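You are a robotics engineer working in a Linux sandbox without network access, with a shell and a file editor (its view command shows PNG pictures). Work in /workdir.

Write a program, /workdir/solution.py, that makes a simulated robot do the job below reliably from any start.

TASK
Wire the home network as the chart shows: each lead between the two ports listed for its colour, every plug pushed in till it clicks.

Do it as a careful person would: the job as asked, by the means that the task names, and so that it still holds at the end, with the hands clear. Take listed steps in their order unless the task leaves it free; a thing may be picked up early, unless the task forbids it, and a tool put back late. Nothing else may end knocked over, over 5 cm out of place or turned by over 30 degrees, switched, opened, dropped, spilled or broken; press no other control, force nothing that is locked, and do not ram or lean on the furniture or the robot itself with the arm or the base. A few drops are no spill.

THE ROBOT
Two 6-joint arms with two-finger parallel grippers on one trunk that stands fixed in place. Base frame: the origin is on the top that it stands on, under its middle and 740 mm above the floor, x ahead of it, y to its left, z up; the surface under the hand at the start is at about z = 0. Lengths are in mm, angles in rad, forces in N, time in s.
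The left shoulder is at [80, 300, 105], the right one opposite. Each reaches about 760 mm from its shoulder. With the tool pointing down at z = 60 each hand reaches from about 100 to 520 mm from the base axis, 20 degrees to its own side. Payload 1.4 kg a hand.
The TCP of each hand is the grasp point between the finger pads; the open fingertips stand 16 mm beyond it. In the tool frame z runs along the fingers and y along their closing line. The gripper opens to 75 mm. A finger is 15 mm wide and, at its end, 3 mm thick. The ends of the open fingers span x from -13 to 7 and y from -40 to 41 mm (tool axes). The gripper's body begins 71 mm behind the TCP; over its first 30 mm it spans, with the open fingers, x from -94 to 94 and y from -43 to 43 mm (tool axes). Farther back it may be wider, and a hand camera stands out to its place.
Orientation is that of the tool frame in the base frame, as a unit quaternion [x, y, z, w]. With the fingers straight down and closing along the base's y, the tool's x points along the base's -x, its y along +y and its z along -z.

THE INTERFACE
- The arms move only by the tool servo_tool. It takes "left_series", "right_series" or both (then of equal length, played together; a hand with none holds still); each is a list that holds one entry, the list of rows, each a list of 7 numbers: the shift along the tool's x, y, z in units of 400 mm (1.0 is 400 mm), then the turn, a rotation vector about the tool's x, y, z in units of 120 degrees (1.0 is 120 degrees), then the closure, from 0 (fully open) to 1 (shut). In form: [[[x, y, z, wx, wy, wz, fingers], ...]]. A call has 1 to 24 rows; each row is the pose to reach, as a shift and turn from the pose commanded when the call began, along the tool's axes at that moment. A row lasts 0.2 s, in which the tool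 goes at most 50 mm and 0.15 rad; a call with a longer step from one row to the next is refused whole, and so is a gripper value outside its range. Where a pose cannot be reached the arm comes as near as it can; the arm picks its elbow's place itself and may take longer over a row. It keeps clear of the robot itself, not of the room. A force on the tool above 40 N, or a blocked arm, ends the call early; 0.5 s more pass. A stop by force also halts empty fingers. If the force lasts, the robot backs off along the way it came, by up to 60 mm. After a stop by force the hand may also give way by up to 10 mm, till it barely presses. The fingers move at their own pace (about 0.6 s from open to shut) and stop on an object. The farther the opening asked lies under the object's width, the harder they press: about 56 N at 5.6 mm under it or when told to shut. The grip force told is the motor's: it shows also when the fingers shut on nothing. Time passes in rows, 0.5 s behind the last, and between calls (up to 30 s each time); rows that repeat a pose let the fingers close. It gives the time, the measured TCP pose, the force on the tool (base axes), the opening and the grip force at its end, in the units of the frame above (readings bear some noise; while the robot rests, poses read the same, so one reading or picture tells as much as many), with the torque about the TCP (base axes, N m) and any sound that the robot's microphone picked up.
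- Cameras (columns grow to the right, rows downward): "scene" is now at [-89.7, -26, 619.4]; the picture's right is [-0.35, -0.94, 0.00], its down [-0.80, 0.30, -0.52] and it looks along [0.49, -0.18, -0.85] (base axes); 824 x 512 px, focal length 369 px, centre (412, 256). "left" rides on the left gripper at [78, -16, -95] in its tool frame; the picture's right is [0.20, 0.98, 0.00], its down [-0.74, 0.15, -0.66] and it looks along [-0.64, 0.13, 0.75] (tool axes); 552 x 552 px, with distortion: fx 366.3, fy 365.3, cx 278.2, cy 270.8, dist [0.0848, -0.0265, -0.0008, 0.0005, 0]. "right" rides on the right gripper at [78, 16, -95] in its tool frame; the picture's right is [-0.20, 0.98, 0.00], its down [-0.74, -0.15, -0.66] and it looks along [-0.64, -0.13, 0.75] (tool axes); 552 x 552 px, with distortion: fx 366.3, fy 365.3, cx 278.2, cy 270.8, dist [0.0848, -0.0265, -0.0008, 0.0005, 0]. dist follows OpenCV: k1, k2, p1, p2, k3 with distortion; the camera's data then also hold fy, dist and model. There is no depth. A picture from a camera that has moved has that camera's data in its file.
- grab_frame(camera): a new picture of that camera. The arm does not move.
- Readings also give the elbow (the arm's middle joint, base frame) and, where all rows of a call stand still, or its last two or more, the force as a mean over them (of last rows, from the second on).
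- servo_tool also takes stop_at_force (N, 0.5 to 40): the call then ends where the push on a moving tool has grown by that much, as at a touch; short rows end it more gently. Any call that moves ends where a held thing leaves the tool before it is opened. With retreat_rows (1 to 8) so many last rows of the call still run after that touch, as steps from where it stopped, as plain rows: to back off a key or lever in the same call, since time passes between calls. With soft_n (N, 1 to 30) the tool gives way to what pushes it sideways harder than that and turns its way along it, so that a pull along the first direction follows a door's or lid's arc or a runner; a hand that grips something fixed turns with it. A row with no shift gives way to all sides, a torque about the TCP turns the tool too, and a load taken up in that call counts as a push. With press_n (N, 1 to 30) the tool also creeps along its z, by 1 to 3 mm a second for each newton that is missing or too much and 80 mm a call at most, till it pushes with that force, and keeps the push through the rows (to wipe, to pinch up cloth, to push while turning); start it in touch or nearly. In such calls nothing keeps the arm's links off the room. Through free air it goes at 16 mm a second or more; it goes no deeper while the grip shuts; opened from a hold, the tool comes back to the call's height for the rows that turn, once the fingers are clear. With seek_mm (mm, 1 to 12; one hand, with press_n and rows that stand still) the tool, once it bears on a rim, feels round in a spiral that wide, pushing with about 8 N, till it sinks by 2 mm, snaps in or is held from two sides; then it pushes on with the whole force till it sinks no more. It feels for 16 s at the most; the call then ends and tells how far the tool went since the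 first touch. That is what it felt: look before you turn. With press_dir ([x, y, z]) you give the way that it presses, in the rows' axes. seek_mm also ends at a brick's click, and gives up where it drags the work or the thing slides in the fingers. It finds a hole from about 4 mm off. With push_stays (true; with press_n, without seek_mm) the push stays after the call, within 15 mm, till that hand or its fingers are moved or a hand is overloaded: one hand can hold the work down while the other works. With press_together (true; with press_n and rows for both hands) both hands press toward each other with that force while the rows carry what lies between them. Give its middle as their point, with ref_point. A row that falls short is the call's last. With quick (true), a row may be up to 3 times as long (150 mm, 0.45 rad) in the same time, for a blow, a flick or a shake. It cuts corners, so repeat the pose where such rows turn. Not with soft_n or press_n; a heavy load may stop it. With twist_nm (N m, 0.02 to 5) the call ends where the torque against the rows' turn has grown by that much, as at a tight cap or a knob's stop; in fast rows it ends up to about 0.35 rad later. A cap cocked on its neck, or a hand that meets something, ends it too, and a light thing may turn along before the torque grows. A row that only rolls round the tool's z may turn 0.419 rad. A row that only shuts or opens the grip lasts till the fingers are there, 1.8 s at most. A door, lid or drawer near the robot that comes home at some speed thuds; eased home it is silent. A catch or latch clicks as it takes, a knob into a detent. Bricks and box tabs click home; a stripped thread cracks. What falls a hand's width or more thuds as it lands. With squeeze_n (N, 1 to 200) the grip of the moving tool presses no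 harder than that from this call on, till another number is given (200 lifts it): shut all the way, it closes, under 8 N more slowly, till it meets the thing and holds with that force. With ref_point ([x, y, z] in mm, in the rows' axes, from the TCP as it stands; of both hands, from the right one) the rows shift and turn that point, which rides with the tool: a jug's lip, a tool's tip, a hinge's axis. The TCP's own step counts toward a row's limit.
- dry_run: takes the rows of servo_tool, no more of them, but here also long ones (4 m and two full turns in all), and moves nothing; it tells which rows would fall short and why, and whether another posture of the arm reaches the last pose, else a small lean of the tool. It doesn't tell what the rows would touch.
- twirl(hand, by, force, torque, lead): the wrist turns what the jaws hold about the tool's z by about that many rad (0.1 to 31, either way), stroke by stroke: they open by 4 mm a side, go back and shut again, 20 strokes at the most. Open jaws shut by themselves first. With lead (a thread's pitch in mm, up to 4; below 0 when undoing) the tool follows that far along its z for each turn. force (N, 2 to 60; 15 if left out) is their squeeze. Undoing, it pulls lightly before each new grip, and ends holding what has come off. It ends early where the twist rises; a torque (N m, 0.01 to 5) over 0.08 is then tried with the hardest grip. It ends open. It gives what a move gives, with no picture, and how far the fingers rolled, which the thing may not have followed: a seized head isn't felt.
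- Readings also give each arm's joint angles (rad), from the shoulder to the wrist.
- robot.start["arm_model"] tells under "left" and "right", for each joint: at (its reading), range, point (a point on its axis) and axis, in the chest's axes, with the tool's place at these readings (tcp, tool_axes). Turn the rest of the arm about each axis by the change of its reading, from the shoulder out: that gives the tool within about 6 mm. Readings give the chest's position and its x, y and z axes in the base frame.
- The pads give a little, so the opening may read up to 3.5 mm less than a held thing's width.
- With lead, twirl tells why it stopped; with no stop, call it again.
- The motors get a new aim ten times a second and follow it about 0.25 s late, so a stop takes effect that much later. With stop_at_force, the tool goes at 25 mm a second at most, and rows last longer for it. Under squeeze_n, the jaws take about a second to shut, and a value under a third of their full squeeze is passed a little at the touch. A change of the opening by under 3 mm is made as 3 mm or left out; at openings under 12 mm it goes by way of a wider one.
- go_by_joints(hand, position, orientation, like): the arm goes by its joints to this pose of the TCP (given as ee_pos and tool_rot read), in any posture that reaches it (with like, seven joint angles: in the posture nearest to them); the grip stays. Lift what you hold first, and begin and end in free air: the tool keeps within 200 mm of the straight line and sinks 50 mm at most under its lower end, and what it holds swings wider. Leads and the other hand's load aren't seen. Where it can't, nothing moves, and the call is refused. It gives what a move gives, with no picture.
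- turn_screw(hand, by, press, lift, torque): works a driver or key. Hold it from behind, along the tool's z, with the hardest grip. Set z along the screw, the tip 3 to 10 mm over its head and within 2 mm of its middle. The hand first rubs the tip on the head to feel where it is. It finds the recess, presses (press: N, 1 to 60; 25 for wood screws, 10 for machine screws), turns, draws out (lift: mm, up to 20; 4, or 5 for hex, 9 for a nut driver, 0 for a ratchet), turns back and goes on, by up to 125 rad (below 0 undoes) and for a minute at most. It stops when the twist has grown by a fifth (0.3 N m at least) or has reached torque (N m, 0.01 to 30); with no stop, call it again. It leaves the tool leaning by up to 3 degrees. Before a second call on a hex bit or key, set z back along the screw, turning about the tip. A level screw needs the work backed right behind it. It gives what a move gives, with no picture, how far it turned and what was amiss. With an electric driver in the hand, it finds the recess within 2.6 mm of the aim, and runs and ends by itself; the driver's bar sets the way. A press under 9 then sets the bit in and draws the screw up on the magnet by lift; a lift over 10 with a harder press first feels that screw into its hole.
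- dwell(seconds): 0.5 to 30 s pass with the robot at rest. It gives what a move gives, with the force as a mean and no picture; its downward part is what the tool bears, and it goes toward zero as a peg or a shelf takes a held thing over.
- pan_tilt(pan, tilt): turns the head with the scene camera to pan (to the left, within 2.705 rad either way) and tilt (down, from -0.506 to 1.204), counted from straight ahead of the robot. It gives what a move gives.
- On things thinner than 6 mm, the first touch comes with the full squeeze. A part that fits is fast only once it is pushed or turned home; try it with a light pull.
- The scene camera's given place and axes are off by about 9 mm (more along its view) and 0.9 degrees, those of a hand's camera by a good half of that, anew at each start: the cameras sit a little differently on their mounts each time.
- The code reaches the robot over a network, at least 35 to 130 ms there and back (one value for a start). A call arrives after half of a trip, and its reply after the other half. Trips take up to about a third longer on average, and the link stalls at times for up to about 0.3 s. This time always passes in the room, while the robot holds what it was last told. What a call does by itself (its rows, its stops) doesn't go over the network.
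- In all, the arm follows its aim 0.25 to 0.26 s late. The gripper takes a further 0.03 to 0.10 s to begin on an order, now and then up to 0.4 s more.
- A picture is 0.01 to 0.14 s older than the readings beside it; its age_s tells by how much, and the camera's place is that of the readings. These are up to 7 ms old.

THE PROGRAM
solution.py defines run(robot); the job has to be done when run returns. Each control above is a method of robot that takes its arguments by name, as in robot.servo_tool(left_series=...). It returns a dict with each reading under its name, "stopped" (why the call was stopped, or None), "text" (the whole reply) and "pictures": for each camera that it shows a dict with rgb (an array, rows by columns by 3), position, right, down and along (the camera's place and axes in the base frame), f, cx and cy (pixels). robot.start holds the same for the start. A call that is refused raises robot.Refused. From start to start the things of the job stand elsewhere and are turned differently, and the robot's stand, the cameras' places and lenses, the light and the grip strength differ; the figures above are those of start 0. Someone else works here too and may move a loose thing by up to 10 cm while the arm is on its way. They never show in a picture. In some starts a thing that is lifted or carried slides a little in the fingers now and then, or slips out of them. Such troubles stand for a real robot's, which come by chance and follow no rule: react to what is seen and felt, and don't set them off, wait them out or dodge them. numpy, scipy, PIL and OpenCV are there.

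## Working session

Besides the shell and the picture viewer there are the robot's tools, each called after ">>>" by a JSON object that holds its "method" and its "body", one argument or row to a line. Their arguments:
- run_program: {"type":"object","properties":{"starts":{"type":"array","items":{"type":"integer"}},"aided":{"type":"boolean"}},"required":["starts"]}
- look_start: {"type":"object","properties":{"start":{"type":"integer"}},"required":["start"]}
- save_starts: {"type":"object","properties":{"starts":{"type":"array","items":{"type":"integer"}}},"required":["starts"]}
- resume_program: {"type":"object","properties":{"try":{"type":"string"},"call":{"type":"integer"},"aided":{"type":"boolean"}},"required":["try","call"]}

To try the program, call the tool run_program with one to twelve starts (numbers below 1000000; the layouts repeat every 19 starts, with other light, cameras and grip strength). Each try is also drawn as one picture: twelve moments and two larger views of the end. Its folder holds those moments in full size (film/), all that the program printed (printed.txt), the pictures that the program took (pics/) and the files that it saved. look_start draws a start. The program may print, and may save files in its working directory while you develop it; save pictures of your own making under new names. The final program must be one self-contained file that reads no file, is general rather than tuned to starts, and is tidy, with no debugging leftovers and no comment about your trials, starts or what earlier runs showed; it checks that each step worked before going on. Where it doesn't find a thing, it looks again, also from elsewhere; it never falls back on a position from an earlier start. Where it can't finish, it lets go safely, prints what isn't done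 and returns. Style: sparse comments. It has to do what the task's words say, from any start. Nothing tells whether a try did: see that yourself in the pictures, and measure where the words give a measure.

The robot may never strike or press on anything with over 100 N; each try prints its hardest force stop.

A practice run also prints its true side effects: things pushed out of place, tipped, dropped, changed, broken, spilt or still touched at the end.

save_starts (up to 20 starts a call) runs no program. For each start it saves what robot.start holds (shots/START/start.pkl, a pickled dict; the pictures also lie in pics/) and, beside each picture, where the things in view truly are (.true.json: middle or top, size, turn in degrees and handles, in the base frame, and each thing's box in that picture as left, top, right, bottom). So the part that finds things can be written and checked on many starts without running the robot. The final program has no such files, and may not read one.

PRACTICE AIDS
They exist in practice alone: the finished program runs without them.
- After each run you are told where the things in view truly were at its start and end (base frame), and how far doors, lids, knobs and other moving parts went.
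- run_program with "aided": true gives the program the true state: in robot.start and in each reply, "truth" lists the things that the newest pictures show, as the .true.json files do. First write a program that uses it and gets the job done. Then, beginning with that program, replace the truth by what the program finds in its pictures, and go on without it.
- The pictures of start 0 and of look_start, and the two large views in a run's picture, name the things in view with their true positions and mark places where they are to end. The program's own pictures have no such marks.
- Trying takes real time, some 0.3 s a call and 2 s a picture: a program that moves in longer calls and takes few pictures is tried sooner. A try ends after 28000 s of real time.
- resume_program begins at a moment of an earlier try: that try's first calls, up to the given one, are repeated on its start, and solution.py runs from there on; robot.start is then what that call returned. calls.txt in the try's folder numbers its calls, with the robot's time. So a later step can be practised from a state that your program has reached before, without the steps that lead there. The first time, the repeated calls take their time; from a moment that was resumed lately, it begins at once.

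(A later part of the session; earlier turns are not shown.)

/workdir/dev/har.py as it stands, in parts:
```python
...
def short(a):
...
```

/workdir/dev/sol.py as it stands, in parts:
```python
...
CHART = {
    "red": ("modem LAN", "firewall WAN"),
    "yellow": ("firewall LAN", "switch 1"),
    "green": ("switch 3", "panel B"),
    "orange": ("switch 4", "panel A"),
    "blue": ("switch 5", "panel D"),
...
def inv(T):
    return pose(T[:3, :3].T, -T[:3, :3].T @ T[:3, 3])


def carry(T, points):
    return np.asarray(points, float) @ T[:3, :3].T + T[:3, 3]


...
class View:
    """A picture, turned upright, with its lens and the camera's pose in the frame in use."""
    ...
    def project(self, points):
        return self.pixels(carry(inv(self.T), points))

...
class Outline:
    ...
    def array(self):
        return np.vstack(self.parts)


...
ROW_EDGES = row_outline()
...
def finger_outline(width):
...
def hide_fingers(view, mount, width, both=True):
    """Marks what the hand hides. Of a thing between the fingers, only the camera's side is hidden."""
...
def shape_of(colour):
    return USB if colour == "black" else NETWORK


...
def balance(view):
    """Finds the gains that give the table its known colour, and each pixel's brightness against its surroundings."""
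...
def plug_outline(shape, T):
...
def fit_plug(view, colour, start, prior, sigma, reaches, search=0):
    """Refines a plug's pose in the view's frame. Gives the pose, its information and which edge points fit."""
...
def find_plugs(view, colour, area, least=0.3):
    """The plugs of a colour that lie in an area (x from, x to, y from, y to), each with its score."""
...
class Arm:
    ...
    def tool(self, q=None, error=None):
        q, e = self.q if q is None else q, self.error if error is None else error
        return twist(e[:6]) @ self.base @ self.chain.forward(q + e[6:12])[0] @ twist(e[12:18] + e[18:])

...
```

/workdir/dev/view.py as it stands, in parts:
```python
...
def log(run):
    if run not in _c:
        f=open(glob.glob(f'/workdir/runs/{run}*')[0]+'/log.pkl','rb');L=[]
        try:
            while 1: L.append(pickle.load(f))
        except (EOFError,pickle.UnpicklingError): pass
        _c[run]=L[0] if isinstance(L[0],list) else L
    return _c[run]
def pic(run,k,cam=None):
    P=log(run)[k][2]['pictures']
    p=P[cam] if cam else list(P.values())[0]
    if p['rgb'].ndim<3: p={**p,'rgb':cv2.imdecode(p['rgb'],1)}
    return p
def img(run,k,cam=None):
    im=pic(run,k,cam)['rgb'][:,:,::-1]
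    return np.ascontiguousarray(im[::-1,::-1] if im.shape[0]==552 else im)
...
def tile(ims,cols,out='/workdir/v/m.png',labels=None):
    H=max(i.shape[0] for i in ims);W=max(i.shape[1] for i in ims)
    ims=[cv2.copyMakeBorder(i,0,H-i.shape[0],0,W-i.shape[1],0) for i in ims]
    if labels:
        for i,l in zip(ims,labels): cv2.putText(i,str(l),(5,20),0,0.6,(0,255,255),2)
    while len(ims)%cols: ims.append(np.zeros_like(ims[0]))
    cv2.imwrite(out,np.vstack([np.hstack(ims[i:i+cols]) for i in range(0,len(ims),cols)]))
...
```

>>> {"method": "run_program", "body": {
  "starts": [3,5,0]
}}

```text
start 3: the program ran to its end; ended at 257 s after 154 calls; force stops 0; side effects: none; picture: runs/027_start3/film.png
truly, at the start (base frame, mm): red patch lead middle [300.0, 239.0, 3.0]; red plug middle [397.0, 226.0, 6.0], turned -110.0 degrees; red plug middle [384.0, 188.0, 6.0], turned -110.0 degrees; yellow patch lead middle [298.0, 328.0, 3.0]; yellow plug middle [395.0, 312.0, 6.0], turned -111.0 degrees; yellow plug middle [380.0, 275.0, 6.0], turned -111.0 degrees; green patch lead middle [272.0, -71.0, 3.0]; green plug middle [380.0, -38.0, 6.0], turned -83.0 degrees; green plug middle [385.0, -78.0, 6.0], turned -83.0 degrees; orange patch lead middle [337.0, 143.0, 4.0]; orange plug middle [447.0, 154.0, 7.0], turned 102.0 degrees; orange plug middle [443.0, 126.0, 6.0], turned 73.0 degrees; blue patch lead middle [349.0, 57.0, 3.0]; blue plug middle [457.0, 35.0, 6.0], turned -111.0 degrees; blue plug middle [452.0, 10.0, 6.0], turned -107.0 degrees; pink patch lead middle [213.0, -183.0, 3.0]
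truly, at the end (base frame, mm): red patch lead middle [300.0, 239.0, 3.0]; red plug middle [397.0, 226.0, 6.0], turned -110.0 degrees; red plug middle [384.0, 188.0, 6.0], turned -110.0 degrees; yellow patch lead middle [298.0, 328.0, 3.0]; yellow plug middle [395.0, 312.0, 6.0], turned -111.0 degrees; yellow plug middle [380.0, 275.0, 6.0], turned -111.0 degrees; green patch lead middle [211.0, -43.0, 3.0]; green plug middle [329.0, -43.0, 6.0], turned -100.0 degrees; green plug middle [310.0, -88.0, 6.0], turned -98.0 degrees; orange patch lead middle [361.0, 117.0, 18.0]; orange plug middle [473.0, 122.0, 29.0], turned 90.0 degrees; orange plug middle [463.0, 82.0, 9.0], turned 71.0 degrees; blue patch lead middle [349.0, 57.0, 3.0]; blue plug middle [457.0, 35.0, 6.0], turned -111.0 degrees; blue plug middle [452.0, 10.0, 6.0], turned -107.0 degrees; pink patch lead middle [209.0, -216.0, 3.0]

start 5: the program ran to its end; ended at 241 s after 155 calls; force stops 0; side effects: net purple lead is still touched; picture: runs/027_start5/film.png
truly, at the start (base frame, mm): red patch lead middle [254.0, 249.0, 3.0]; red plug middle [353.0, 246.0, 6.0], turned -104.0 degrees; red plug middle [342.0, 207.0, 6.0], turned -104.0 degrees; yellow patch lead middle [259.0, 318.0, 3.0]; yellow plug middle [352.0, 349.0, 6.0], turned -84.0 degrees; yellow plug middle [357.0, 309.0, 6.0], turned -84.0 degrees; green patch lead middle [223.0, -99.0, 3.0]; green plug middle [310.0, -27.0, 6.0], turned -61.0 degrees; green plug middle [330.0, -62.0, 6.0], turned -61.0 degrees; orange patch lead middle [241.0, 150.0, 3.0]; orange plug middle [352.0, 170.0, 6.0], turned -90.0 degrees; orange plug middle [352.0, 130.0, 6.0], turned -90.0 degrees; blue patch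 lead middle [249.0, 69.0, 3.0]; blue plug middle [360.0, 88.0, 6.0], turned -91.0 degrees; blue plug middle [360.0, 48.0, 6.0], turned -90.0 degrees; pink patch lead middle [191.0, -215.0, 3.0]
truly, at the end (base frame, mm): red patch lead middle [254.0, 249.0, 3.0]; red plug middle [353.0, 246.0, 6.0], turned -104.0 degrees; red plug middle [342.0, 207.0, 6.0], turned -104.0 degrees; yellow patch lead middle [259.0, 318.0, 3.0]; yellow plug middle [352.0, 349.0, 6.0], turned -84.0 degrees; yellow plug middle [357.0, 309.0, 6.0], turned -84.0 degrees; green patch lead middle [146.0, -60.0, 3.0]; green plug middle [260.0, -40.0, 6.0], turned -93.0 degrees; green plug middle [255.0, -87.0, 6.0], turned -90.0 degrees; orange patch lead middle [306.0, 114.0, 12.0]; orange plug middle [418.0, 122.0, 29.0], turned -91.0 degrees; orange plug middle [410.0, 129.0, 6.0], turned -71.0 degrees; blue patch lead middle [249.0, 69.0, 3.0]; blue plug middle [360.0, 88.0, 6.0], turned -90.0 degrees; blue plug middle [360.0, 48.0, 6.0], turned -90.0 degrees; pink patch lead middle [192.0, -257.0, 3.0]

start 0: the program ran to its end; ended at 243 s after 155 calls; force stops 0; side effects: none; picture: runs/027_start0/film.png
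truly, at the start (base frame, mm): red patch lead middle [334.0, 148.0, 3.0]; red plug middle [429.0, 173.0, 6.0], turned -87.0 degrees; red plug middle [431.0, 133.0, 6.0], turned -87.0 degrees; yellow patch lead middle [327.0, 272.0, 3.0]; yellow plug middle [419.0, 305.0, 6.0], turned -83.0 degrees; yellow plug middle [424.0, 265.0, 6.0], turned -83.0 degrees; green patch lead middle [349.0, -147.0, 3.0]; green plug middle [441.0, -82.0, 6.0], turned -65.0 degrees; green plug middle [458.0, -118.0, 6.0], turned -65.0 degrees; orange patch lead middle [284.0, 70.0, 3.0]; orange plug middle [396.0, 84.0, 6.0], turned -93.0 degrees; orange plug middle [394.0, 44.0, 6.0], turned -93.0 degrees; blue patch lead middle [275.0, 3.0, 3.0]; blue plug middle [388.0, 8.0, 6.0], turned -98.0 degrees; blue plug middle [383.0, -32.0, 6.0], turned -98.0 degrees; pink patch lead middle [210.0, -282.0, 3.0]
truly, at the end (base frame, mm): red patch lead middle [334.0, 148.0, 3.0]; red plug middle [429.0, 173.0, 6.0], turned -87.0 degrees; red plug middle [431.0, 133.0, 6.0], turned -87.0 degrees; yellow patch lead middle [327.0, 272.0, 3.0]; yellow plug middle [419.0, 305.0, 6.0], turned -83.0 degrees; yellow plug middle [424.0, 265.0, 6.0], turned -83.0 degrees; green patch lead middle [203.0, -162.0, 6.0]; green plug middle [305.0, -131.0, 6.0], turned -83.0 degrees; green plug middle [311.0, -130.0, 18.0], turned -67.0 degrees; orange patch lead middle [368.0, 43.0, 16.0]; orange plug middle [478.0, 71.0, 28.0], turned -90.0 degrees; orange plug middle [478.0, 9.0, 28.0], turned -90.0 degrees; blue patch lead middle [275.0, 3.0, 3.0]; blue plug middle [388.0, 8.0, 6.0], turned -98.0 degrees; blue plug middle [383.0, -32.0, 6.0], turned -98.0 degrees; pink patch lead middle [210.0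, -281.0, 3.0]
  return _methods._mean(a, axis=axis, dtype=dtype,
  ret = ret.dtype.type(ret / rcount)
```

```bash
cd /workdir; cut -c1-210 runs/027_start0/trace.txt
```

```text
   2    0  row 0.68595076 <495.3 1.2 0.0 | 0 0 0>
  21   29  placed [True, True, True, True, True, True, True, True]
  21   29  red (<-35.8 180.7 6.0 | 2 0 0>,<-34.5 140.8 6.0 | 2 0 0>)
  21   29  yellow (<-45.9 316.4 6.0 | 7 0 0>,<-40.4 276.3 6.0 | 7 0 0>)
  21   29  green (<-26.3 -66.0 6.0 | 24 0 0>,<-8.8 -103.0 6.0 | 22 0 0>)
  21   29  orange (<-69.8 92.7 6.0 | 3 0 0>,<-71.5 49.3 6.0 | -3 0 0>)
  21   29  blue (<-77.1 11.0 6.0 | -8 0 0>,<-84.8 -29.3 6.0 | -5 0 0>)
  21   29  pink ()
  21   29  purple (<-45.0 -175.2 6.0 | 3 0 0>,<-43.4 -215.4 6.0 | 2 0 0>)
  21   29  teal (<-122.5 -426.2 6.0 | -5 0 0>,<-125.1 -466.3 6.0 | -5 0 0>)
  21   29  black (<-49.4 -321.3 3.9 | 20 0 0>,<-35.3 -358.9 3.9 | 18 0 0>)
  24    0  found orange ((1.00,<-68.9 89.6 6.0 | -3 0 0>),(1.00,<-70.4 49.1 6.0 | -3 0 0>))
  24    0  pick L orange <-70.2 89.1 6.1 | -3 -0 1>
  28    0   fit_plug -> (<-70.2 89.0 6.1 | -3 -1 1>,.,52/53) 
  30   42   grip L 0 5 -> True w 12.9 at <-101.3 90.1 1.8 | -3 -28 -0>
  33    0   fit_plug -> (<-69.9 88.6 6.2 | -4 -1 0>,.,28/29) 
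  34   43  pick -> None held <31.5 0.1 3.8 | -0 -1 0>
  35   45  plug_in L switch 2
  35   45   enter L switch 2
  39    0      fit_plug -> (<-9.6 76.7 29.1 | -1 -0 0>,.,29/30) 
  39    0     refit L -> 0.97 held <31.6 0.0 3.8 | -0 -1 0>
  39    0    offset L switch 2 -> [-9.64 -1.29 1.22] 
  40   49    play -> True strain [][-13.   7. -19. -60.  17. -11.] F[-9.0, 4.2, -2.2]
  42    0    offset L switch 2 -> [3.56 -0.28 -0.00] 
  42    0   press L switch 2
  43   54    play -> True strain [][ -17.  -13.  -23. -141.   62.   20.] F[-6.2, 2.0, -2.9]
  44   58    play -> True strain [][ -30.   -9.  -53. -223.   99.   20.] F[-13.3, 3.7, -3.8]
  45   63    play -> True heard snap
  46   64   press -> True 
  48    0   offset L switch 2 -> [13.25 -0.15 -0.25] 
  49   66   grip L 24 3 -> True w 24.1 at <-16.6 77.8 25.5 | 1 -28 -1>
  53    0  found orange ((1.00,<-3.4 16.0 6.0 | -9 0 0>))
  53    0  pick L orange <-4.8 15.5 6.1 | -10 -0 1>
  57    0   fit_plug -> (<-5.4 15.6 6.2 | -10 -1 1>,.,53/53) 
  59   78   grip L 0 5 -> True w 12.9 at <-35.9 19.7 3.9 | -10 -28 -0>
  62    0   fit_plug -> (<-5.5 14.3 6.1 | -10 -1 1>,.,27/32) 
  63   79  pick -> None held <30.4 0.0 1.3 | -0 -1 1>
  64   81  plug_in L switch 4
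  64   81   enter L switch 4
  68    0      fit_plug -> (<-12.2 13.8 29.8 | -1 -0 -0>,.,31/32) 
  68    0     refit L -> 0.97 held <30.7 -0.1 1.3 | -0 -1 1>
  68    0    offset L switch 4 -> [-12.21 -1.79 1.92] 
  71    0    offset L switch 4 -> [1.69 -0.03 0.26] 
  71    0   press L switch 4
  72   90    play -> True strain [][ -23.   -7.  -25. -133.   79.   24.] F[-6.5, 0.1, -2.1]
  73   94    play -> True strain [][ -40.   -4.  -51. -211.  124.   24.] F[-16.5, 4.8, -3.3]
  74   99    play -> True heard snap
  75  100   press -> True 
  77    0   offset L switch 4 -> [12.31 -0.27 -0.02] 
  78  102   grip L 24 3 -> True w 24.1 at <-15.8 15.2 29.0 | 1 -28 -1>
  80    0  scene 
  82    0  scene 
  82    0  FAILED IndexError('invalid index to scalar variable.')
  83    0  scene 
  86    0  found purple ((1.00,<-43.6 -175.1 6.0 | 1 0 0>),(1.00,<-42.9 -216.0 6.0 | -1 0 0>))
  86    0  pick R purple <-45.7 -175.1 6.5 | 1 -1 1>
  90    0   fit_plug -> (<-46.8 -174.7 6.2 | 0 -1 -3>,.,45/53) 
  92  117   grip R 0 5 -> True w 12.9 at <-79.8 -175.8 -1.1 | 0 -28 -0>
  95    0   fit_plug -> (<-47.4 -177.5 5.9 | -1 -0 -0>,.,20/26) 
  96  118  pick -> None held <31.0 0.4 6.6 | -1 -0 0>
  97  122  lay R <-165.0 -165.0 6.0 | 0 0 0>
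  99  124   grip R 26 3 -> True w 25.9 at <-194.9 -166.2 -0.7 | 1 -28 -0>
 101    0  scene 
 104    0  found green ((1.00,<-9.1 -102.9 6.0 | 23 0 0>),(1.00,<-26.1 -66.4 6.0 | 23 0 0>))
 104    0  pick R green <-10.8 -102.3 6.6 | 24 -2 -1>
 108    0   fit_plug -> (<-11.3 -103.2 6.6 | 25 -2 -2>,.,51/54) 
 110  137   grip R 0 5 -> True w 12.9 at <-39.6 -114.5 1.4 | 24 -28 1>
 113    0   fit_plug -> (<-12.2 -102.7 5.7 | 24 0 -0>,.,13/33) 
 114  138  pick -> None held <29.3 -0.0 3.2 | -0 1 -0>
 115  142  lay R <-165.0 -130.0 6.0 | 0 0 0>
 117  145   grip R 26 3 -> True w 25.9 at <-197.6 -129.4 -0.5 | 0 -28 1>
 119    0  scene 
 122    0  found teal ((1.00,<-124.0 -466.8 6.0 | -4 0 0>),(1.00,<-122.2 -426.2 6.0 | -2 0 0>))
 122    0  pick R teal <-124.3 -426.2 6.5 | -3 -1 2>
 126    0   fit_plug -> (<-125.9 -425.5 6.2 | -4 -1 -3>,.,50/54) 
 128  158   grip R 0 5 -> True w 12.9 at <-157.7 -424.0 1.1 | -4 -28 0>
 131    0   fit_plug -> (<-127.1 -424.4 6.2 | -5 -1 -0>,.,26/31) 
 132  160  pick -> None held <29.4 0.8 4.8 | -0 -1 -1>
 133  164  plug_in R switch 8
 133  164   enter R switch 8
 137    0      fit_plug -> (<-11.1 -107.7 29.6 | 1 -1 -0>,.,25/31) 
 137    0     refit R -> 0.81 held <29.3 0.8 5.0 | -0 -2 -1>
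 137    0    offset R switch 8 -> [-11.06 1.53 1.73] 
 138  169    play -> True strain [][-14.  17. -23. -83.  16.  -9.] F[-10.1, -3.6, 1.1]
 140    0    offset R switch 8 -> [-2.12 0.70 2.24] 
 141  172    play -> True strain [][-15.  22. -23. -83.  16.  -5.] F[-7.1, -1.9, -0.3]
 143    0    offset R switch 8 -> [-2.00 0.73 2.21] 
 144  175    play -> True strain [][-16.  27. -26. -79.  18.  -7.] F[-9.1, -0.8, 1.9]
 146    0    offset R switch 8 -> [-1.85 0.72 2.18] 
 147  178    play -> True strain [][-17.  27. -22. -84.  17.  -4.] F[-9.2, -2.0, 2.3]
 149    0    offset R switch 8 -> [-1.73 0.73 2.14] 
 150  181    play -> True strain [][-15.  27. -23. -82.  23.  -7.] F[-8.2, -1.1, 2.0]
 152    0    offset R switch 8 -> [-1.64 0.69 2.16] 
 153  184    play -> True strain [][-17.  25. -20. -81.  19.  -6.] F[-9.7, -0.3, 2.1]
 155    0    offset R switch 8 -> [-0.93 0.74 2.10] 
 156  188    play -> True strain [][-18.  24. -19. -81.  22.  -8.] F[-10.3, -1.8, 1.3]
 158    0    offset R switch 8 -> [-0.88 0.72 2.09] 
 159  191    play -> True strain [][-19.  26. -23. -75.  23.  -6.] F[-11.0, -3.3, 1.3]
 161    0    offset R switch 8 -> [-0.68 0.73 2.03] 
 161    0   enter MISHAP the plug missed its port
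 161    0  plug_in MISHAP the plug missed its port
 161    0  FAILED Mishap('the plug missed its port')
 162  192  grip R 26 3 -> True w 25.9 at <-17.3 -111.3 26.9 | -0 -28 2>
 164    0  scene 
 167    0  found black ((1.00,<-33.5 -364.2 3.9 | 2 0 0>),(1.00,<-37.1 -326.3 3.9 | -0 0 0>))
 167    0  pick R black <-35.1 -364.5 3.1 | 2 2 -1>
 171    0   fit_plug -> (<-33.9 -364.6 2.2 | 3 4 -1>,.,52/55) 
 173  204   grip R 0 5 -> True w 15.0 at <-60.3 -365.4 0.2 | 3 -28 -0>
 176    0   fit_plug -> (<-33.9 -364.4 2.9 | 3 2 0>,.,20/35) 
 177  206  pick -> None held <25.9 -0.3 2.0 | 0 2 0>
 178  208  plug_in R backup USB
 178  208   enter R backup USB
 182    0      fit_plug -> (<-12.6 -470.5 27.3 | -0 0 0>,.,19/35) 
 182    0     refit R -> 0.54 held <26.1 -0.3 1.9 | 0 2 0>
 182    0    offset R backup USB -> [-12.64 -2.73 -0.62] 
 183  213    play -> True strain [][ 16.  13. -28. -68. -13.  10.] F[-9.2, 1.8, -1.3]
 185    0    offset R backup USB -> [-0.06 -1.94 -0.74] 
 186  216    play -> True strain [][ 13.  11. -31. -61. -12.   8.] F[-8.5, 2.8, -1.0]
 188    0    offset R backup USB -> [0.90 0.60 -0.92] 
 189  219    play -> True strain [][ 13.   6. -33. -61. -14.   5.] F[-7.2, 1.8, -1.0]
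 191    0    offset R backup USB -> [-0.41 0.36 -3.02] 
 192  222    play -> True strain [][ 14.  14. -32. -66.  -8.  10.] F[-9.8, 2.6, -0.5]
 194    0    offset R backup USB -> [-0.48 0.84 3.27] 
 195  225    play -> True strain [][ 12.   9. -27. -67. -16.   8.] F[-7.1, 1.4, -1.5]
 197    0    offset R backup USB -> [0.51 -0.73 -0.88] 
 200    0    offset R backup USB -> [0.45 -0.45 0.23] 
 201  232    play -> True strain [][ 13.  11. -29. -62. -15.   8.] F[-8.2, 1.8, -1.5]
 203    0    offset R backup USB -> [0.44 -0.64 1.04] 
 204  235    play -> True strain [][ 13.  16. -33. -61. -14.   6.] F[-6.4, 0.2, -1.1]
 206    0    offset R backup USB -> [0.07 0.31 0.89] 
 206    0   enter MISHAP the plug missed its port
 206    0  plug_in MISHAP the plug missed its port
 206    0  FAILED Mishap('the plug missed its port')
 207  236  grip R 26 3 -> True w 25.9 at <-14.1 -467.8 31.3 | 0 -32 -1>
 209    0  scene 
 212    0  found teal ()
 212    0  FAILED IndexError('list index out of range')
 213    0  scene 
 215    0  scene 
```

View /workdir/runs/027_start0/film.png

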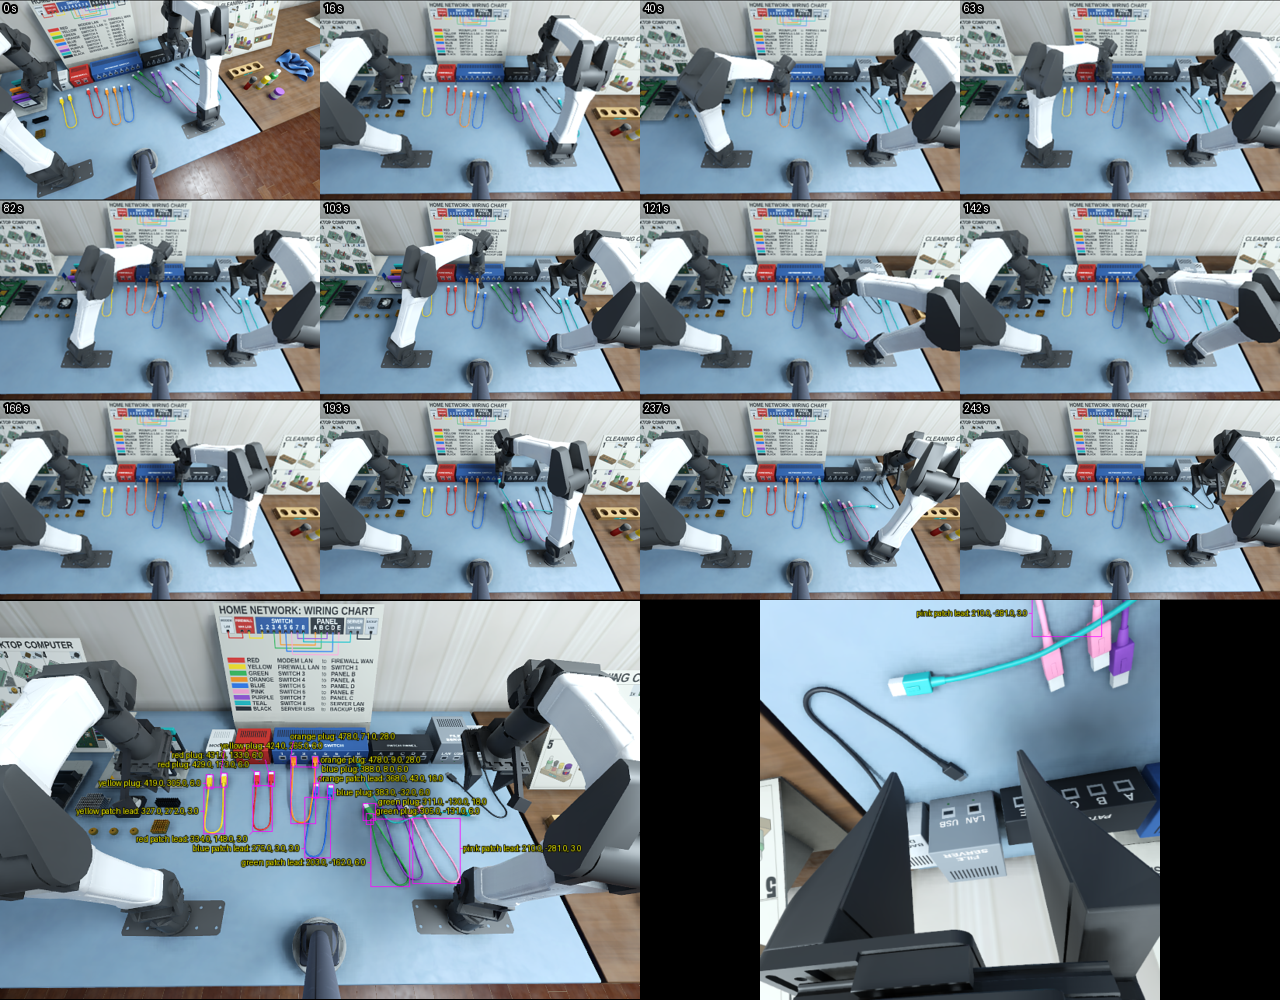

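```bash
cd /workdir && for s in 3 5; do echo == $s; grep -E "MISHAP|FAILED|snap|STOP|SHORT|NOT|offset|pick ->|found" runs/027_start$s/trace.txt | cut -c1-130 | awk '{$2="";print}' | head -60; done
cat > dev/ov2.py <<'EOF'
from view import *
import sys
from sol import *
def overlay(run,k,zoom=None,size=None):
    L=log(run);v=View(pic(run,k));im=img(run,k).copy();S=3
    notes=[e[2] for e in L if e[0]=='note' and e[1]==k];plugs=[e[2] for e in L if e[0]=='plug' and e[1]==k]
    im=cv2.resize(im,None,fx=S,fy=S,interpolation=cv2.INTER_CUBIC)
    def dots(P,c):
        for u in v.project(P):
            if np.all(np.abs(u)<2000): cv2.circle(im,tuple(np.round((u+.5)*S-.5).astype(int)),1,c,-1)
    c=None
    for n in notes[:1]:
        v.T=n['T'];dots(ROW_EDGES[:,:3],(0,255,0))
        if n['held'] is not None and not plugs:
            P=v.T@inv(n['mount'])@n['held'];c=v.project(carry(P,[(-15,0,0)]))[0]
            col=[e[2]['colour'] for e in L[:k] if e[0]=='plug'][-1];dots(carry(P,plug_outline(shape_of(col),inv(v.T)@P)[:,:3]),(0,255,255))
        dots(carry(v.T@inv(n['mount']),finger_outline(n['width'])[:,:3]),(255,0,255))
    for p in plugs:
        v.T=p['T'];dots(carry(p['P'],plug_outline(shape_of(p['colour']),inv(v.T)@p['P'])[:,:3]),(0,0,255) if p['colour'] not in('red','orange') else (255,255,0));c=v.project(carry(p['P'],[(-15,0,0)]))[0]
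    if zoom and c is not None:
        x,y=np.clip(np.round(c-zoom/2).astype(int),0,552-zoom)*S;im=im[y:y+zoom*S,x:x+zoom*S]
    return cv2.resize(im,(size,size),interpolation=cv2.INTER_AREA)
if __name__=='__main__':
    run,cols,zoom,size=sys.argv[1],int(sys.argv[2]),int(sys.argv[3]),int(sys.argv[4]);ks=sys.argv[5:]
    tile([overlay(*((a.split(':')[0],int(a.split(':')[1])) if ':' in a else (run,int(a))),zoom,size) for a in ks],cols,labels=ks)
EOF
cd dev; python3 ov2.py 027_start0 3 200 560 126 130 135 139 175 199
```

```text
== 3
24  found orange ((1.00,<-22.3 75.6 6.0 | -16 0 0>),(1.00,<-15.0 114.8 6.0 | 9 0 0>))
34  pick -> None held <31.0 0.4 7.5 | 0 -6 0>
39  offset L switch 2 -> [-10.94 -2.80 1.08]
42  offset L switch 2 -> [2.01 -0.58 1.22]
55  offset L switch 2 -> [7.72 0.34 -0.07]
57  plug_in MISHAP no click
57  FAILED Mishap('no click')
63  found pink ((1.00,<-141.9 -227.3 6.0 | -8 0 0>),(0.46,<-163.3 -264.1 6.0 | -9 0 0>))
73  pick -> None held <27.2 1.2 6.9 | -1 -0 -0>
81  found purple ((1.00,<-43.3 -173.0 6.0 | 1 0 0>),(1.00,<-42.3 -213.9 6.0 | -1 0 0>))
91  pick -> None held <27.0 0.6 5.3 | -0 -1 -0>
99  found green ((1.00,<-81.2 -119.9 6.0 | 4 0 0>),(1.00,<-86.3 -79.9 6.0 | 6 0 0>))
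109  pick -> None held <27.6 0.7 4.5 | -0 1 -1>
117  found teal ((1.00,<-93.2 -449.2 6.0 | 13 0 0>),(1.00,<-104.2 -411.0 6.0 | 14 0 0>))
127  pick -> None held <27.0 1.0 6.9 | -0 -1 -0>
132  offset R switch 8 -> [-12.36 -0.08 -0.15]
135  offset R switch 8 -> [-4.62 0.67 3.34]
138  offset R switch 8 -> [-3.71 0.74 3.26]
141  offset R switch 8 -> [-3.67 0.72 3.21]
144  offset R switch 8 -> [-3.75 0.62 3.22]
147  offset R switch 8 -> [-3.67 0.62 3.17]
150  offset R switch 8 -> [-3.59 0.65 3.16]
153  offset R switch 8 -> [-3.58 0.67 3.12]
156  offset R switch 8 -> [-3.59 0.62 3.12]
156  enter MISHAP the plug missed its port
156  plug_in MISHAP the plug missed its port
156  FAILED Mishap('the plug missed its port')
162  found black ((1.00,<-57.8 -366.8 3.9 | -6 0 0>),(1.00,<-57.4 -326.1 3.9 | -0 0 0>))
172  pick -> None held <25.6 0.0 2.8 | -1 2 -0>
177  offset R backup USB -> [-11.65 -2.03 0.23]
180  offset R backup USB -> [0.04 0.13 -0.05]
183  offset R backup USB -> [-0.04 0.18 0.05]
186  offset R backup USB -> [-0.47 -0.02 0.35]
189  offset R backup USB -> [0.01 0.15 -0.05]
192  offset R backup USB -> [0.13 0.20 0.12]
195  offset R backup USB -> [-0.42 0.03 0.33]
198  offset R backup USB -> [-0.10 0.15 0.09]
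201  offset R backup USB -> [-0.09 0.22 0.06]
201  enter MISHAP the plug missed its port
201  plug_in MISHAP the plug missed its port
201  FAILED Mishap('the plug missed its port')
207  found teal ()
207  FAILED IndexError('list index out of range')
== 5
24  found orange ((1.00,<-63.2 127.6 6.0 | 1 0 0>),(1.00,<-62.9 86.9 6.0 | -0 0 0>))
34  pick -> None held <32.0 -0.2 5.6 | -0 -1 0>
39  offset L switch 2 -> [-12.50 -1.82 0.21]
42  offset L switch 2 -> [0.63 -0.59 -0.54]
45  offset L switch 2 -> [1.13 -0.48 -0.54]
48  offset L switch 2 -> [1.06 -0.40 -0.54]
51  offset L switch 2 -> [0.95 -0.32 -0.55]
54  offset L switch 2 -> [0.76 -0.16 -0.51]
57  offset L switch 2 -> [1.21 -0.20 1.11]
60  offset L switch 2 -> [1.03 -0.20 1.11]
63  offset L switch 2 -> [1.09 -0.22 1.11]
63  enter MISHAP the plug missed its port
63  plug_in MISHAP the plug missed its port
63  FAILED Mishap('the plug missed its port')
64  play -> True SHORT r as the arm can: row 1 (row 1: the arm can't take that pose from this posture; short by 0.0 mm and
71  found pink ((1.00,<-112.5 -258.3 6.0 | -7 0 0>))
81  pick -> None held <29.3 0.7 7.5 | -0 -2 0>
89  found purple ((1.00,<-29.6 -197.7 6.0 | -3 0 0>),(1.00,<-32.0 -237.9 6.0 | -4 0 0>))
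99  pick -> None held <28.4 0.3 5.0 | 0 -2 -0>
107  found green ((1.00,<-87.1 -95.7 6.0 | 22 0 0>),(1.00,<-108.6 -60.3 6.0 | 28 0 0>))
117  pick -> None held <28.4 0.6 6.1 | -0 -1 -0>
125  found teal ((1.00,<-26.8 -495.6 6.0 | -6 0 0>),(1.00,<-23.4 -455.0 6.0 | -5 0 0>))
135  pick -> None held <31.8 0.1 5.3 | 0 -1 0>
140  offset R switch 8 -> [-12.15 0.51 -0.62]
143  offset R switch 8 -> [2.29 0.24 0.54]
146  play -> True heard snap
149  offset R switch 8 -> [11.14 0.14 0.29]
155  found black ((1.00,<-34.6 -362.4 3.9 | -5 0 0>),(1.00,<-28.1 -325.4 3.9 | -4 0 0>))
165  pick -> None held <21.8 0.1 2.1 | 1 1 0>
170  offset R backup USB -> [-12.69 1.31 0.76]
173  offset R backup USB -> [-3.40 0.87 -1.15]
176  offset R backup USB -> [-3.10 0.78 -1.84]
179  offset R backup USB -> [-4.28 1.13 -1.64]
182  offset R backup USB -> [-3.21 1.47 1.00]
185  offset R backup USB -> [-3.60 -0.44 -0.58]
188  offset R backup USB -> [-4.27 -0.72 -0.36]
191  offset R backup USB -> [-4.16 -0.84 0.45]
194  offset R backup USB -> [-2.86 -0.30 1.03]
194  enter MISHAP the plug missed its port
194  plug_in MISHAP the plug missed its port
194  FAILED Mishap('the plug missed its port')
200  found teal ((0.47,<-125.4 -223.6 6.0 | -120 0 0>))
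202  play -> True SHORT as far as the arm can: row 4 (row 4: joint 6 at its end (1 is at the shoulder); short by 17.0 mm an
210  pick MISHAP the grip missed
210  FAILED Mishap('the grip missed')Traceback (most recent call last):
  File "/workdir/dev/ov2.py", line 25, in <module>
    tile([overlay(*((a.split(':')[0],int(a.split(':')[1])) if ':' in a else (run,int(a))),zoom,size) for a in ks],cols,labels=ks)
          ~~~~~~~^^^^^^^^^^^^^^^^^^^^^^^^^^^^^^^^^^^^^^^^^^^^^^^^^^^^^^^^^^^^^^^^^^^^^^^^^^^^^^^^^^^
  File "/workdir/dev/ov2.py", line 5, in overlay
    L=log(run);v=View(pic(run,k));im=img(run,k).copy();S=3
                      ~~~^^^^^^^
  File "/workdir/dev/view.py", line 12, in pic
    P=log(run)[k][2]['pictures']
      ~~~~~~~~~~~~~~^^^^^^^^^^^^
KeyError: 'pictures'
```

View /workdir/v/m.png

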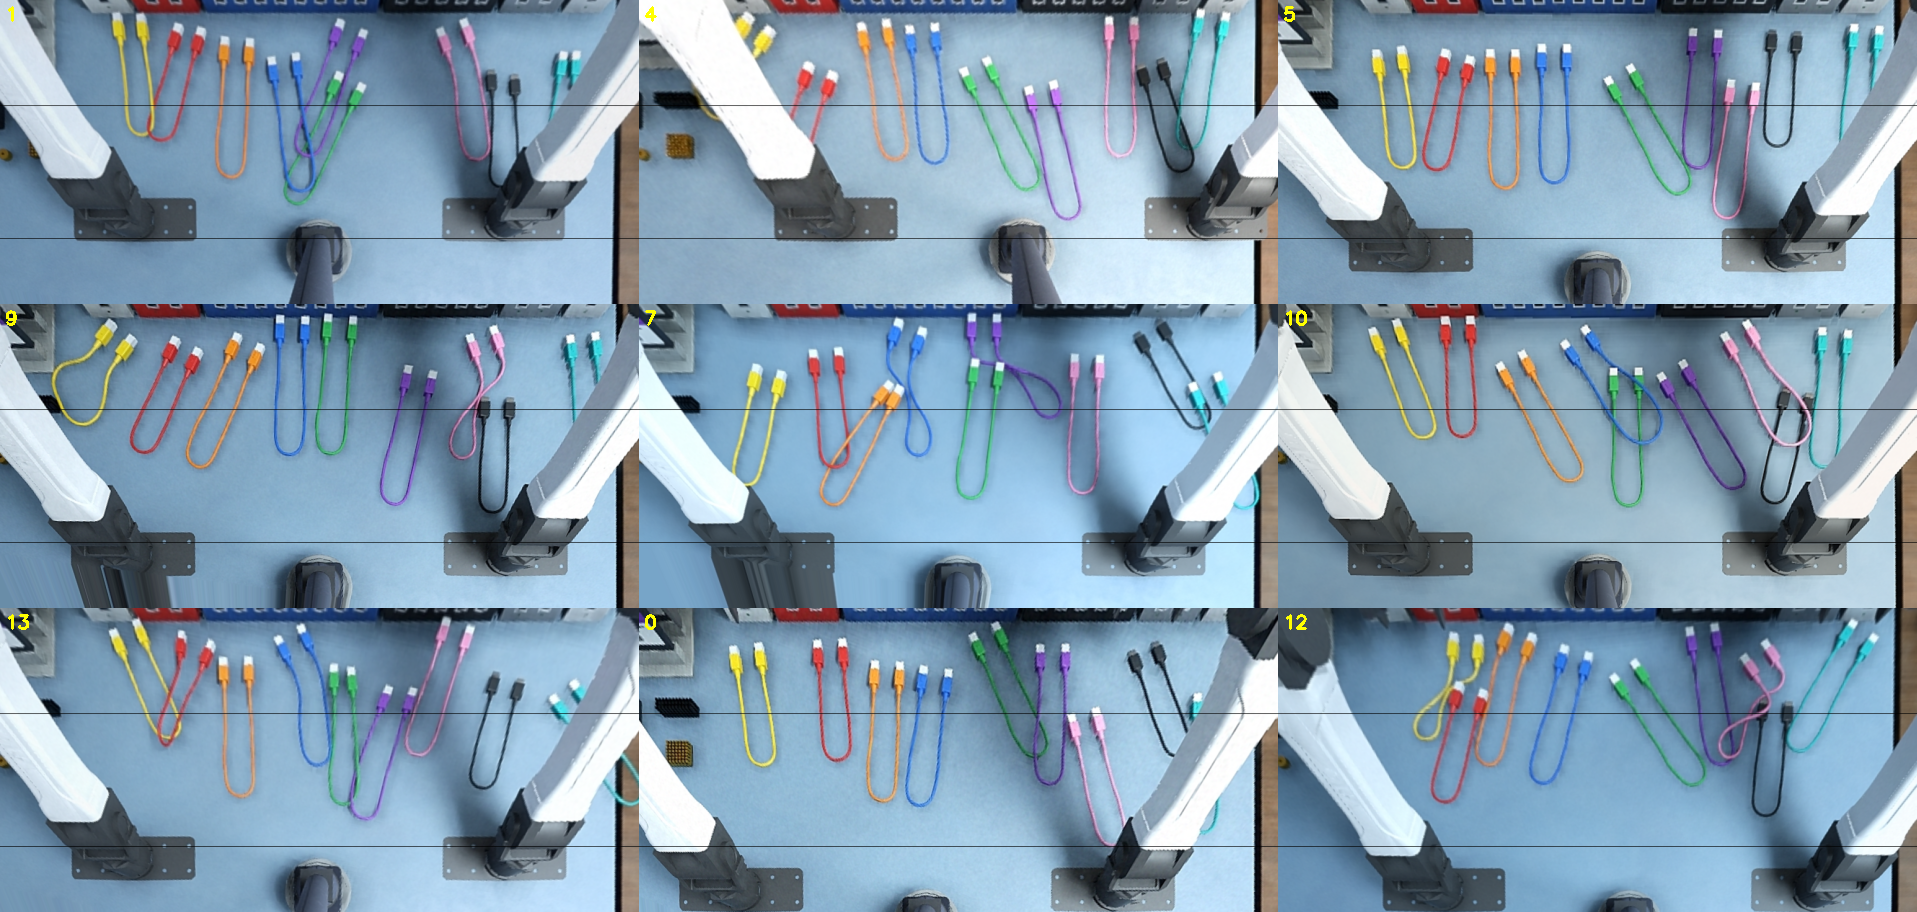

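```bash
cd /workdir/dev; python3 - <<'EOF'
s=open('ov2.py').read()
s=s.replace("    L=log(run);v=View","    L=log(run)\n    while L[k][0]!='grab_frame':k-=1\n    v=View")
open('ov2.py','w').write(s)
EOF
sed -n '/press L/,/MISHAP/p' ../runs/027_start3/trace.txt | head -16 | cut -c1-120; python3 ov2.py 027_start0 3 200 520 126 130 135 139 175 199
```

```text
  42    0   press L switch 2
  43   55    play -> True strain [][ -16.   -3.  -33. -166.   54.   21.] F[-8.8, 2.1, -2.4]
  44   60    play -> True strain [][ -25.   -6.  -62. -245.   74.   21.] F[-17.0, 2.2, -4.3]
  45   64    play -> True strain [][ -35.   -1.  -84. -329.  102.   23.] F[-22.7, 2.0, -4.1]
  46   68    play -> True strain [][ -44.   -1. -101. -415.  125.   13.] F[-26.8, 3.1, -2.7]
  47   73    play -> True strain [][ -46.   -3.  -99. -431.  129.   12.] F[-25.2, 2.2, -0.9]
  48   77    play -> True strain [][ -46.   -3.  -98. -432.  129.   12.] F[-27.0, 2.6, -3.8]
  49   81    play -> True strain [][ -46.   -3.  -98. -432.  129.   12.] F[-26.5, 2.1, -1.3]
  50   85    play -> True strain [][ -46.   -5.  -96. -434.  127.   10.] F[-24.4, 0.8, -2.3]
  51   90    play -> True strain [][ -45.   -5.  -96. -434.  129.   12.] F[-26.5, 4.5, -2.7]
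  52   94    play -> True strain [][ -46.   -5.  -96. -434.  129.   12.] F[-25.5, 3.5, -0.6]
  53   96   press -> False 
  55    0   offset L switch 2 -> [7.72 0.34 -0.07] 
  56   97   grip L 24 3 -> True w 24.0 at <-22.7 76.6 25.0 | -0 -20 -0>
  57   99  plug_in MISHAP no click
```

View /workdir/v/m.png

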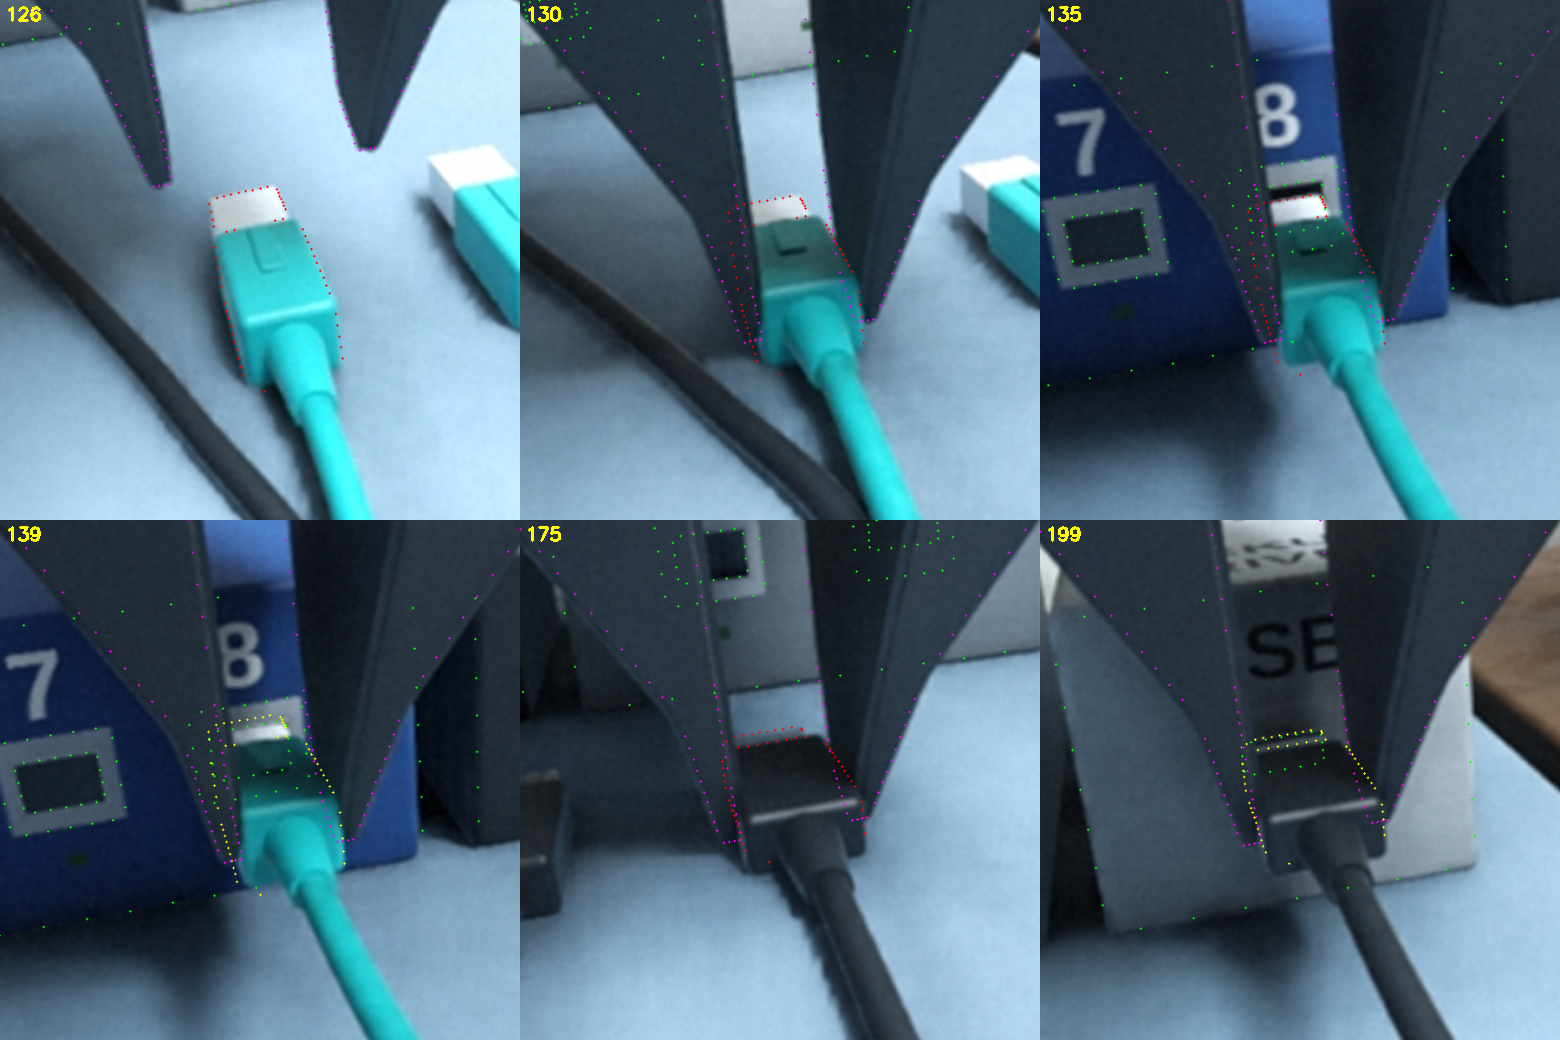

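```bash
cd /workdir/dev; cat > an20.py <<'EOF'
from view import *
from har import *
np.set_printoptions(precision=1,suppress=True,linewidth=200)
def views(run):
    L=log(run)
    for e in L:
        if e[0]=='note' and isinstance(e[1],int):
            n=e[2];v=View(pic(run,e[1]));v.T=n['T'];hide_fingers(v,n['mount'],n['width']);balance(v);v.k=e[1];v.n=n;yield v
if __name__=='__main__':
  for run in sys.argv[1:]:
    res={}
    for v in views(run):
        if v.n['width']<20 or not v.n['placed']:continue
        o=v.T[:3,3]
        for c in CHART:
            for s,T in find_plugs(v,c,(o[0]+30,o[0]+190,o[1]-90,o[1]+90),0.8):
                P,info,good=fit_plug(v,c,T,T,(8,8,8,.01,.01,.15),(6,4,3,2,1.5,1.5))
                if good.sum()>40: res.setdefault((v.n['side'],c),[]).append(round(P[2,3]-shape_of(c).rest,1))
    print(run)
    for k in sorted(res):print('  ',k,np.array(res[k]))
EOF
python3 an20.py 027_start0 027_start3 027_start5
```

```text
027_start0
   ('left', 'blue') [ 0.1  0.3 -0.7  0.3  2.3]
   ('left', 'green') [5.8]
   ('left', 'orange') [-0.7  0.6 -0.4 -0.3 -1.3 -0.1]
   ('left', 'red') [-0.7]
   ('right', 'black') [ 0.1 -3.8]
   ('right', 'green') [-0.5 -2.2 -0.8 -0.5]
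   ('right', 'purple') [  0.3 -24.6  -1.5  -2.3]
   ('right', 'teal') [-1.6 -1.2 -1.9 -2.4]
027_start3
   ('left', 'orange') [-0.2  2.2 -0.9]
   ('left', 'red') [-0.1]
   ('right', 'black') [-0.8 -0.9 -0.2 -4.6 -2.4]
   ('right', 'green') [-0.5 -2.4 -2.6 -2.3 -2.6 -2.9]
   ('right', 'pink') [-3.1 -3.1 -3.2]
   ('right', 'purple') [-0.1 -1.9 -1.4 -2.4 -3.4]
   ('right', 'teal') [-0.1 -2.7 -3.3 -9.2 -5.1]
027_start5
   ('left', 'blue') [-1.1 -1.1 -1.2]
   ('left', 'orange') [-0.2  0.3 -0.8 -0.2]
   ('left', 'red') [-0.6 -1.3]
   ('right', 'black') [-0.2 -0.2 -2.5]
   ('right', 'blue') [-1.4]
   ('right', 'green') [-2.4 -1.9 -1.7 -1.5]
   ('right', 'pink') [-0.8 -0.8]
   ('right', 'purple') [-1.2 -0.4 -0.6 -1.7 -3. ]
   ('right', 'teal') [ 1.1  0.7 -0.6 -0.2 -3.1 -4.4]
```

```bash
cd /workdir/dev; cat > an21.py <<'EOF'
from an20 import *
import ov2
ims=[]
for run,k,c in[('027_start0',26,'orange'),('027_start0',88,'purple'),('027_start0',124,'teal'),('027_start3',65,'pink'),('027_start3',101,'green'),('027_start3',164,'black')]:
    v=min(views(run),key=lambda v:abs(v.k-k));o=v.T[:3,3];tool=v.T@inv(v.n['mount'])
    T=min([T for s,T in find_plugs(v,c,(o[0]+30,o[0]+190,o[1]-90,o[1]+90),0.4)],key=lambda T:abs(T[1,3]-tool[1,3]))
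    P,info,good=fit_plug(v,c,T,T,(8,8,8,.01,.01,.15),(6,4,3,2,1.5,1.5));print(run,v.k,c,short(P),short(good),short(v.T))
    S=6;im=cv2.resize(img(run,v.k),None,fx=S,fy=S,interpolation=cv2.INTER_CUBIC)
    for u in v.project(carry(P,plug_outline(shape_of(c),inv(v.T)@P)[:,:3])): cv2.circle(im,tuple(np.round((u+.5)*S-.5).astype(int)),2,(0,0,255) if c!='orange' else (255,0,0),-1)
    x,y=(np.round(v.project(carry(P,[(-22,0,0)]))[0]-45)*S).astype(int);ims.append(im[y:y+90*S,x:x+90*S])
tile(ims,3)
EOF
python3 an21.py
```

```text
027_start0 26 orange <-69.5 89.0 5.7 | -3 -0 0> 53/53 <-216.6 78.5 91.4 | -83 -5 -111>
027_start0 88 purple <-43.7 -175.0 4.5 | 1 -1 -0> 51/53 <-190.3 -159.6 89.1 | -99 5 -111>
027_start0 124 teal <-122.4 -426.1 4.1 | -3 -1 -0> 50/53 <-267.4 -401.1 92.5 | -103 6 -111>
027_start3 65 pink <-146.2 -266.8 2.9 | -9 -1 -0> 43/53 <-292.1 -227.7 91.2 | -109 6 -111>
027_start3 101 green <-80.4 -119.5 3.1 | 6 -1 -0> 51/53 <-231.9 -119.1 90.0 | -94 6 -111>
027_start3 164 black <-52.1 -368.3 -0.7 | -5 0 0> 45/55 <-199.4 -337.8 91.5 | -106 6 -112>
```

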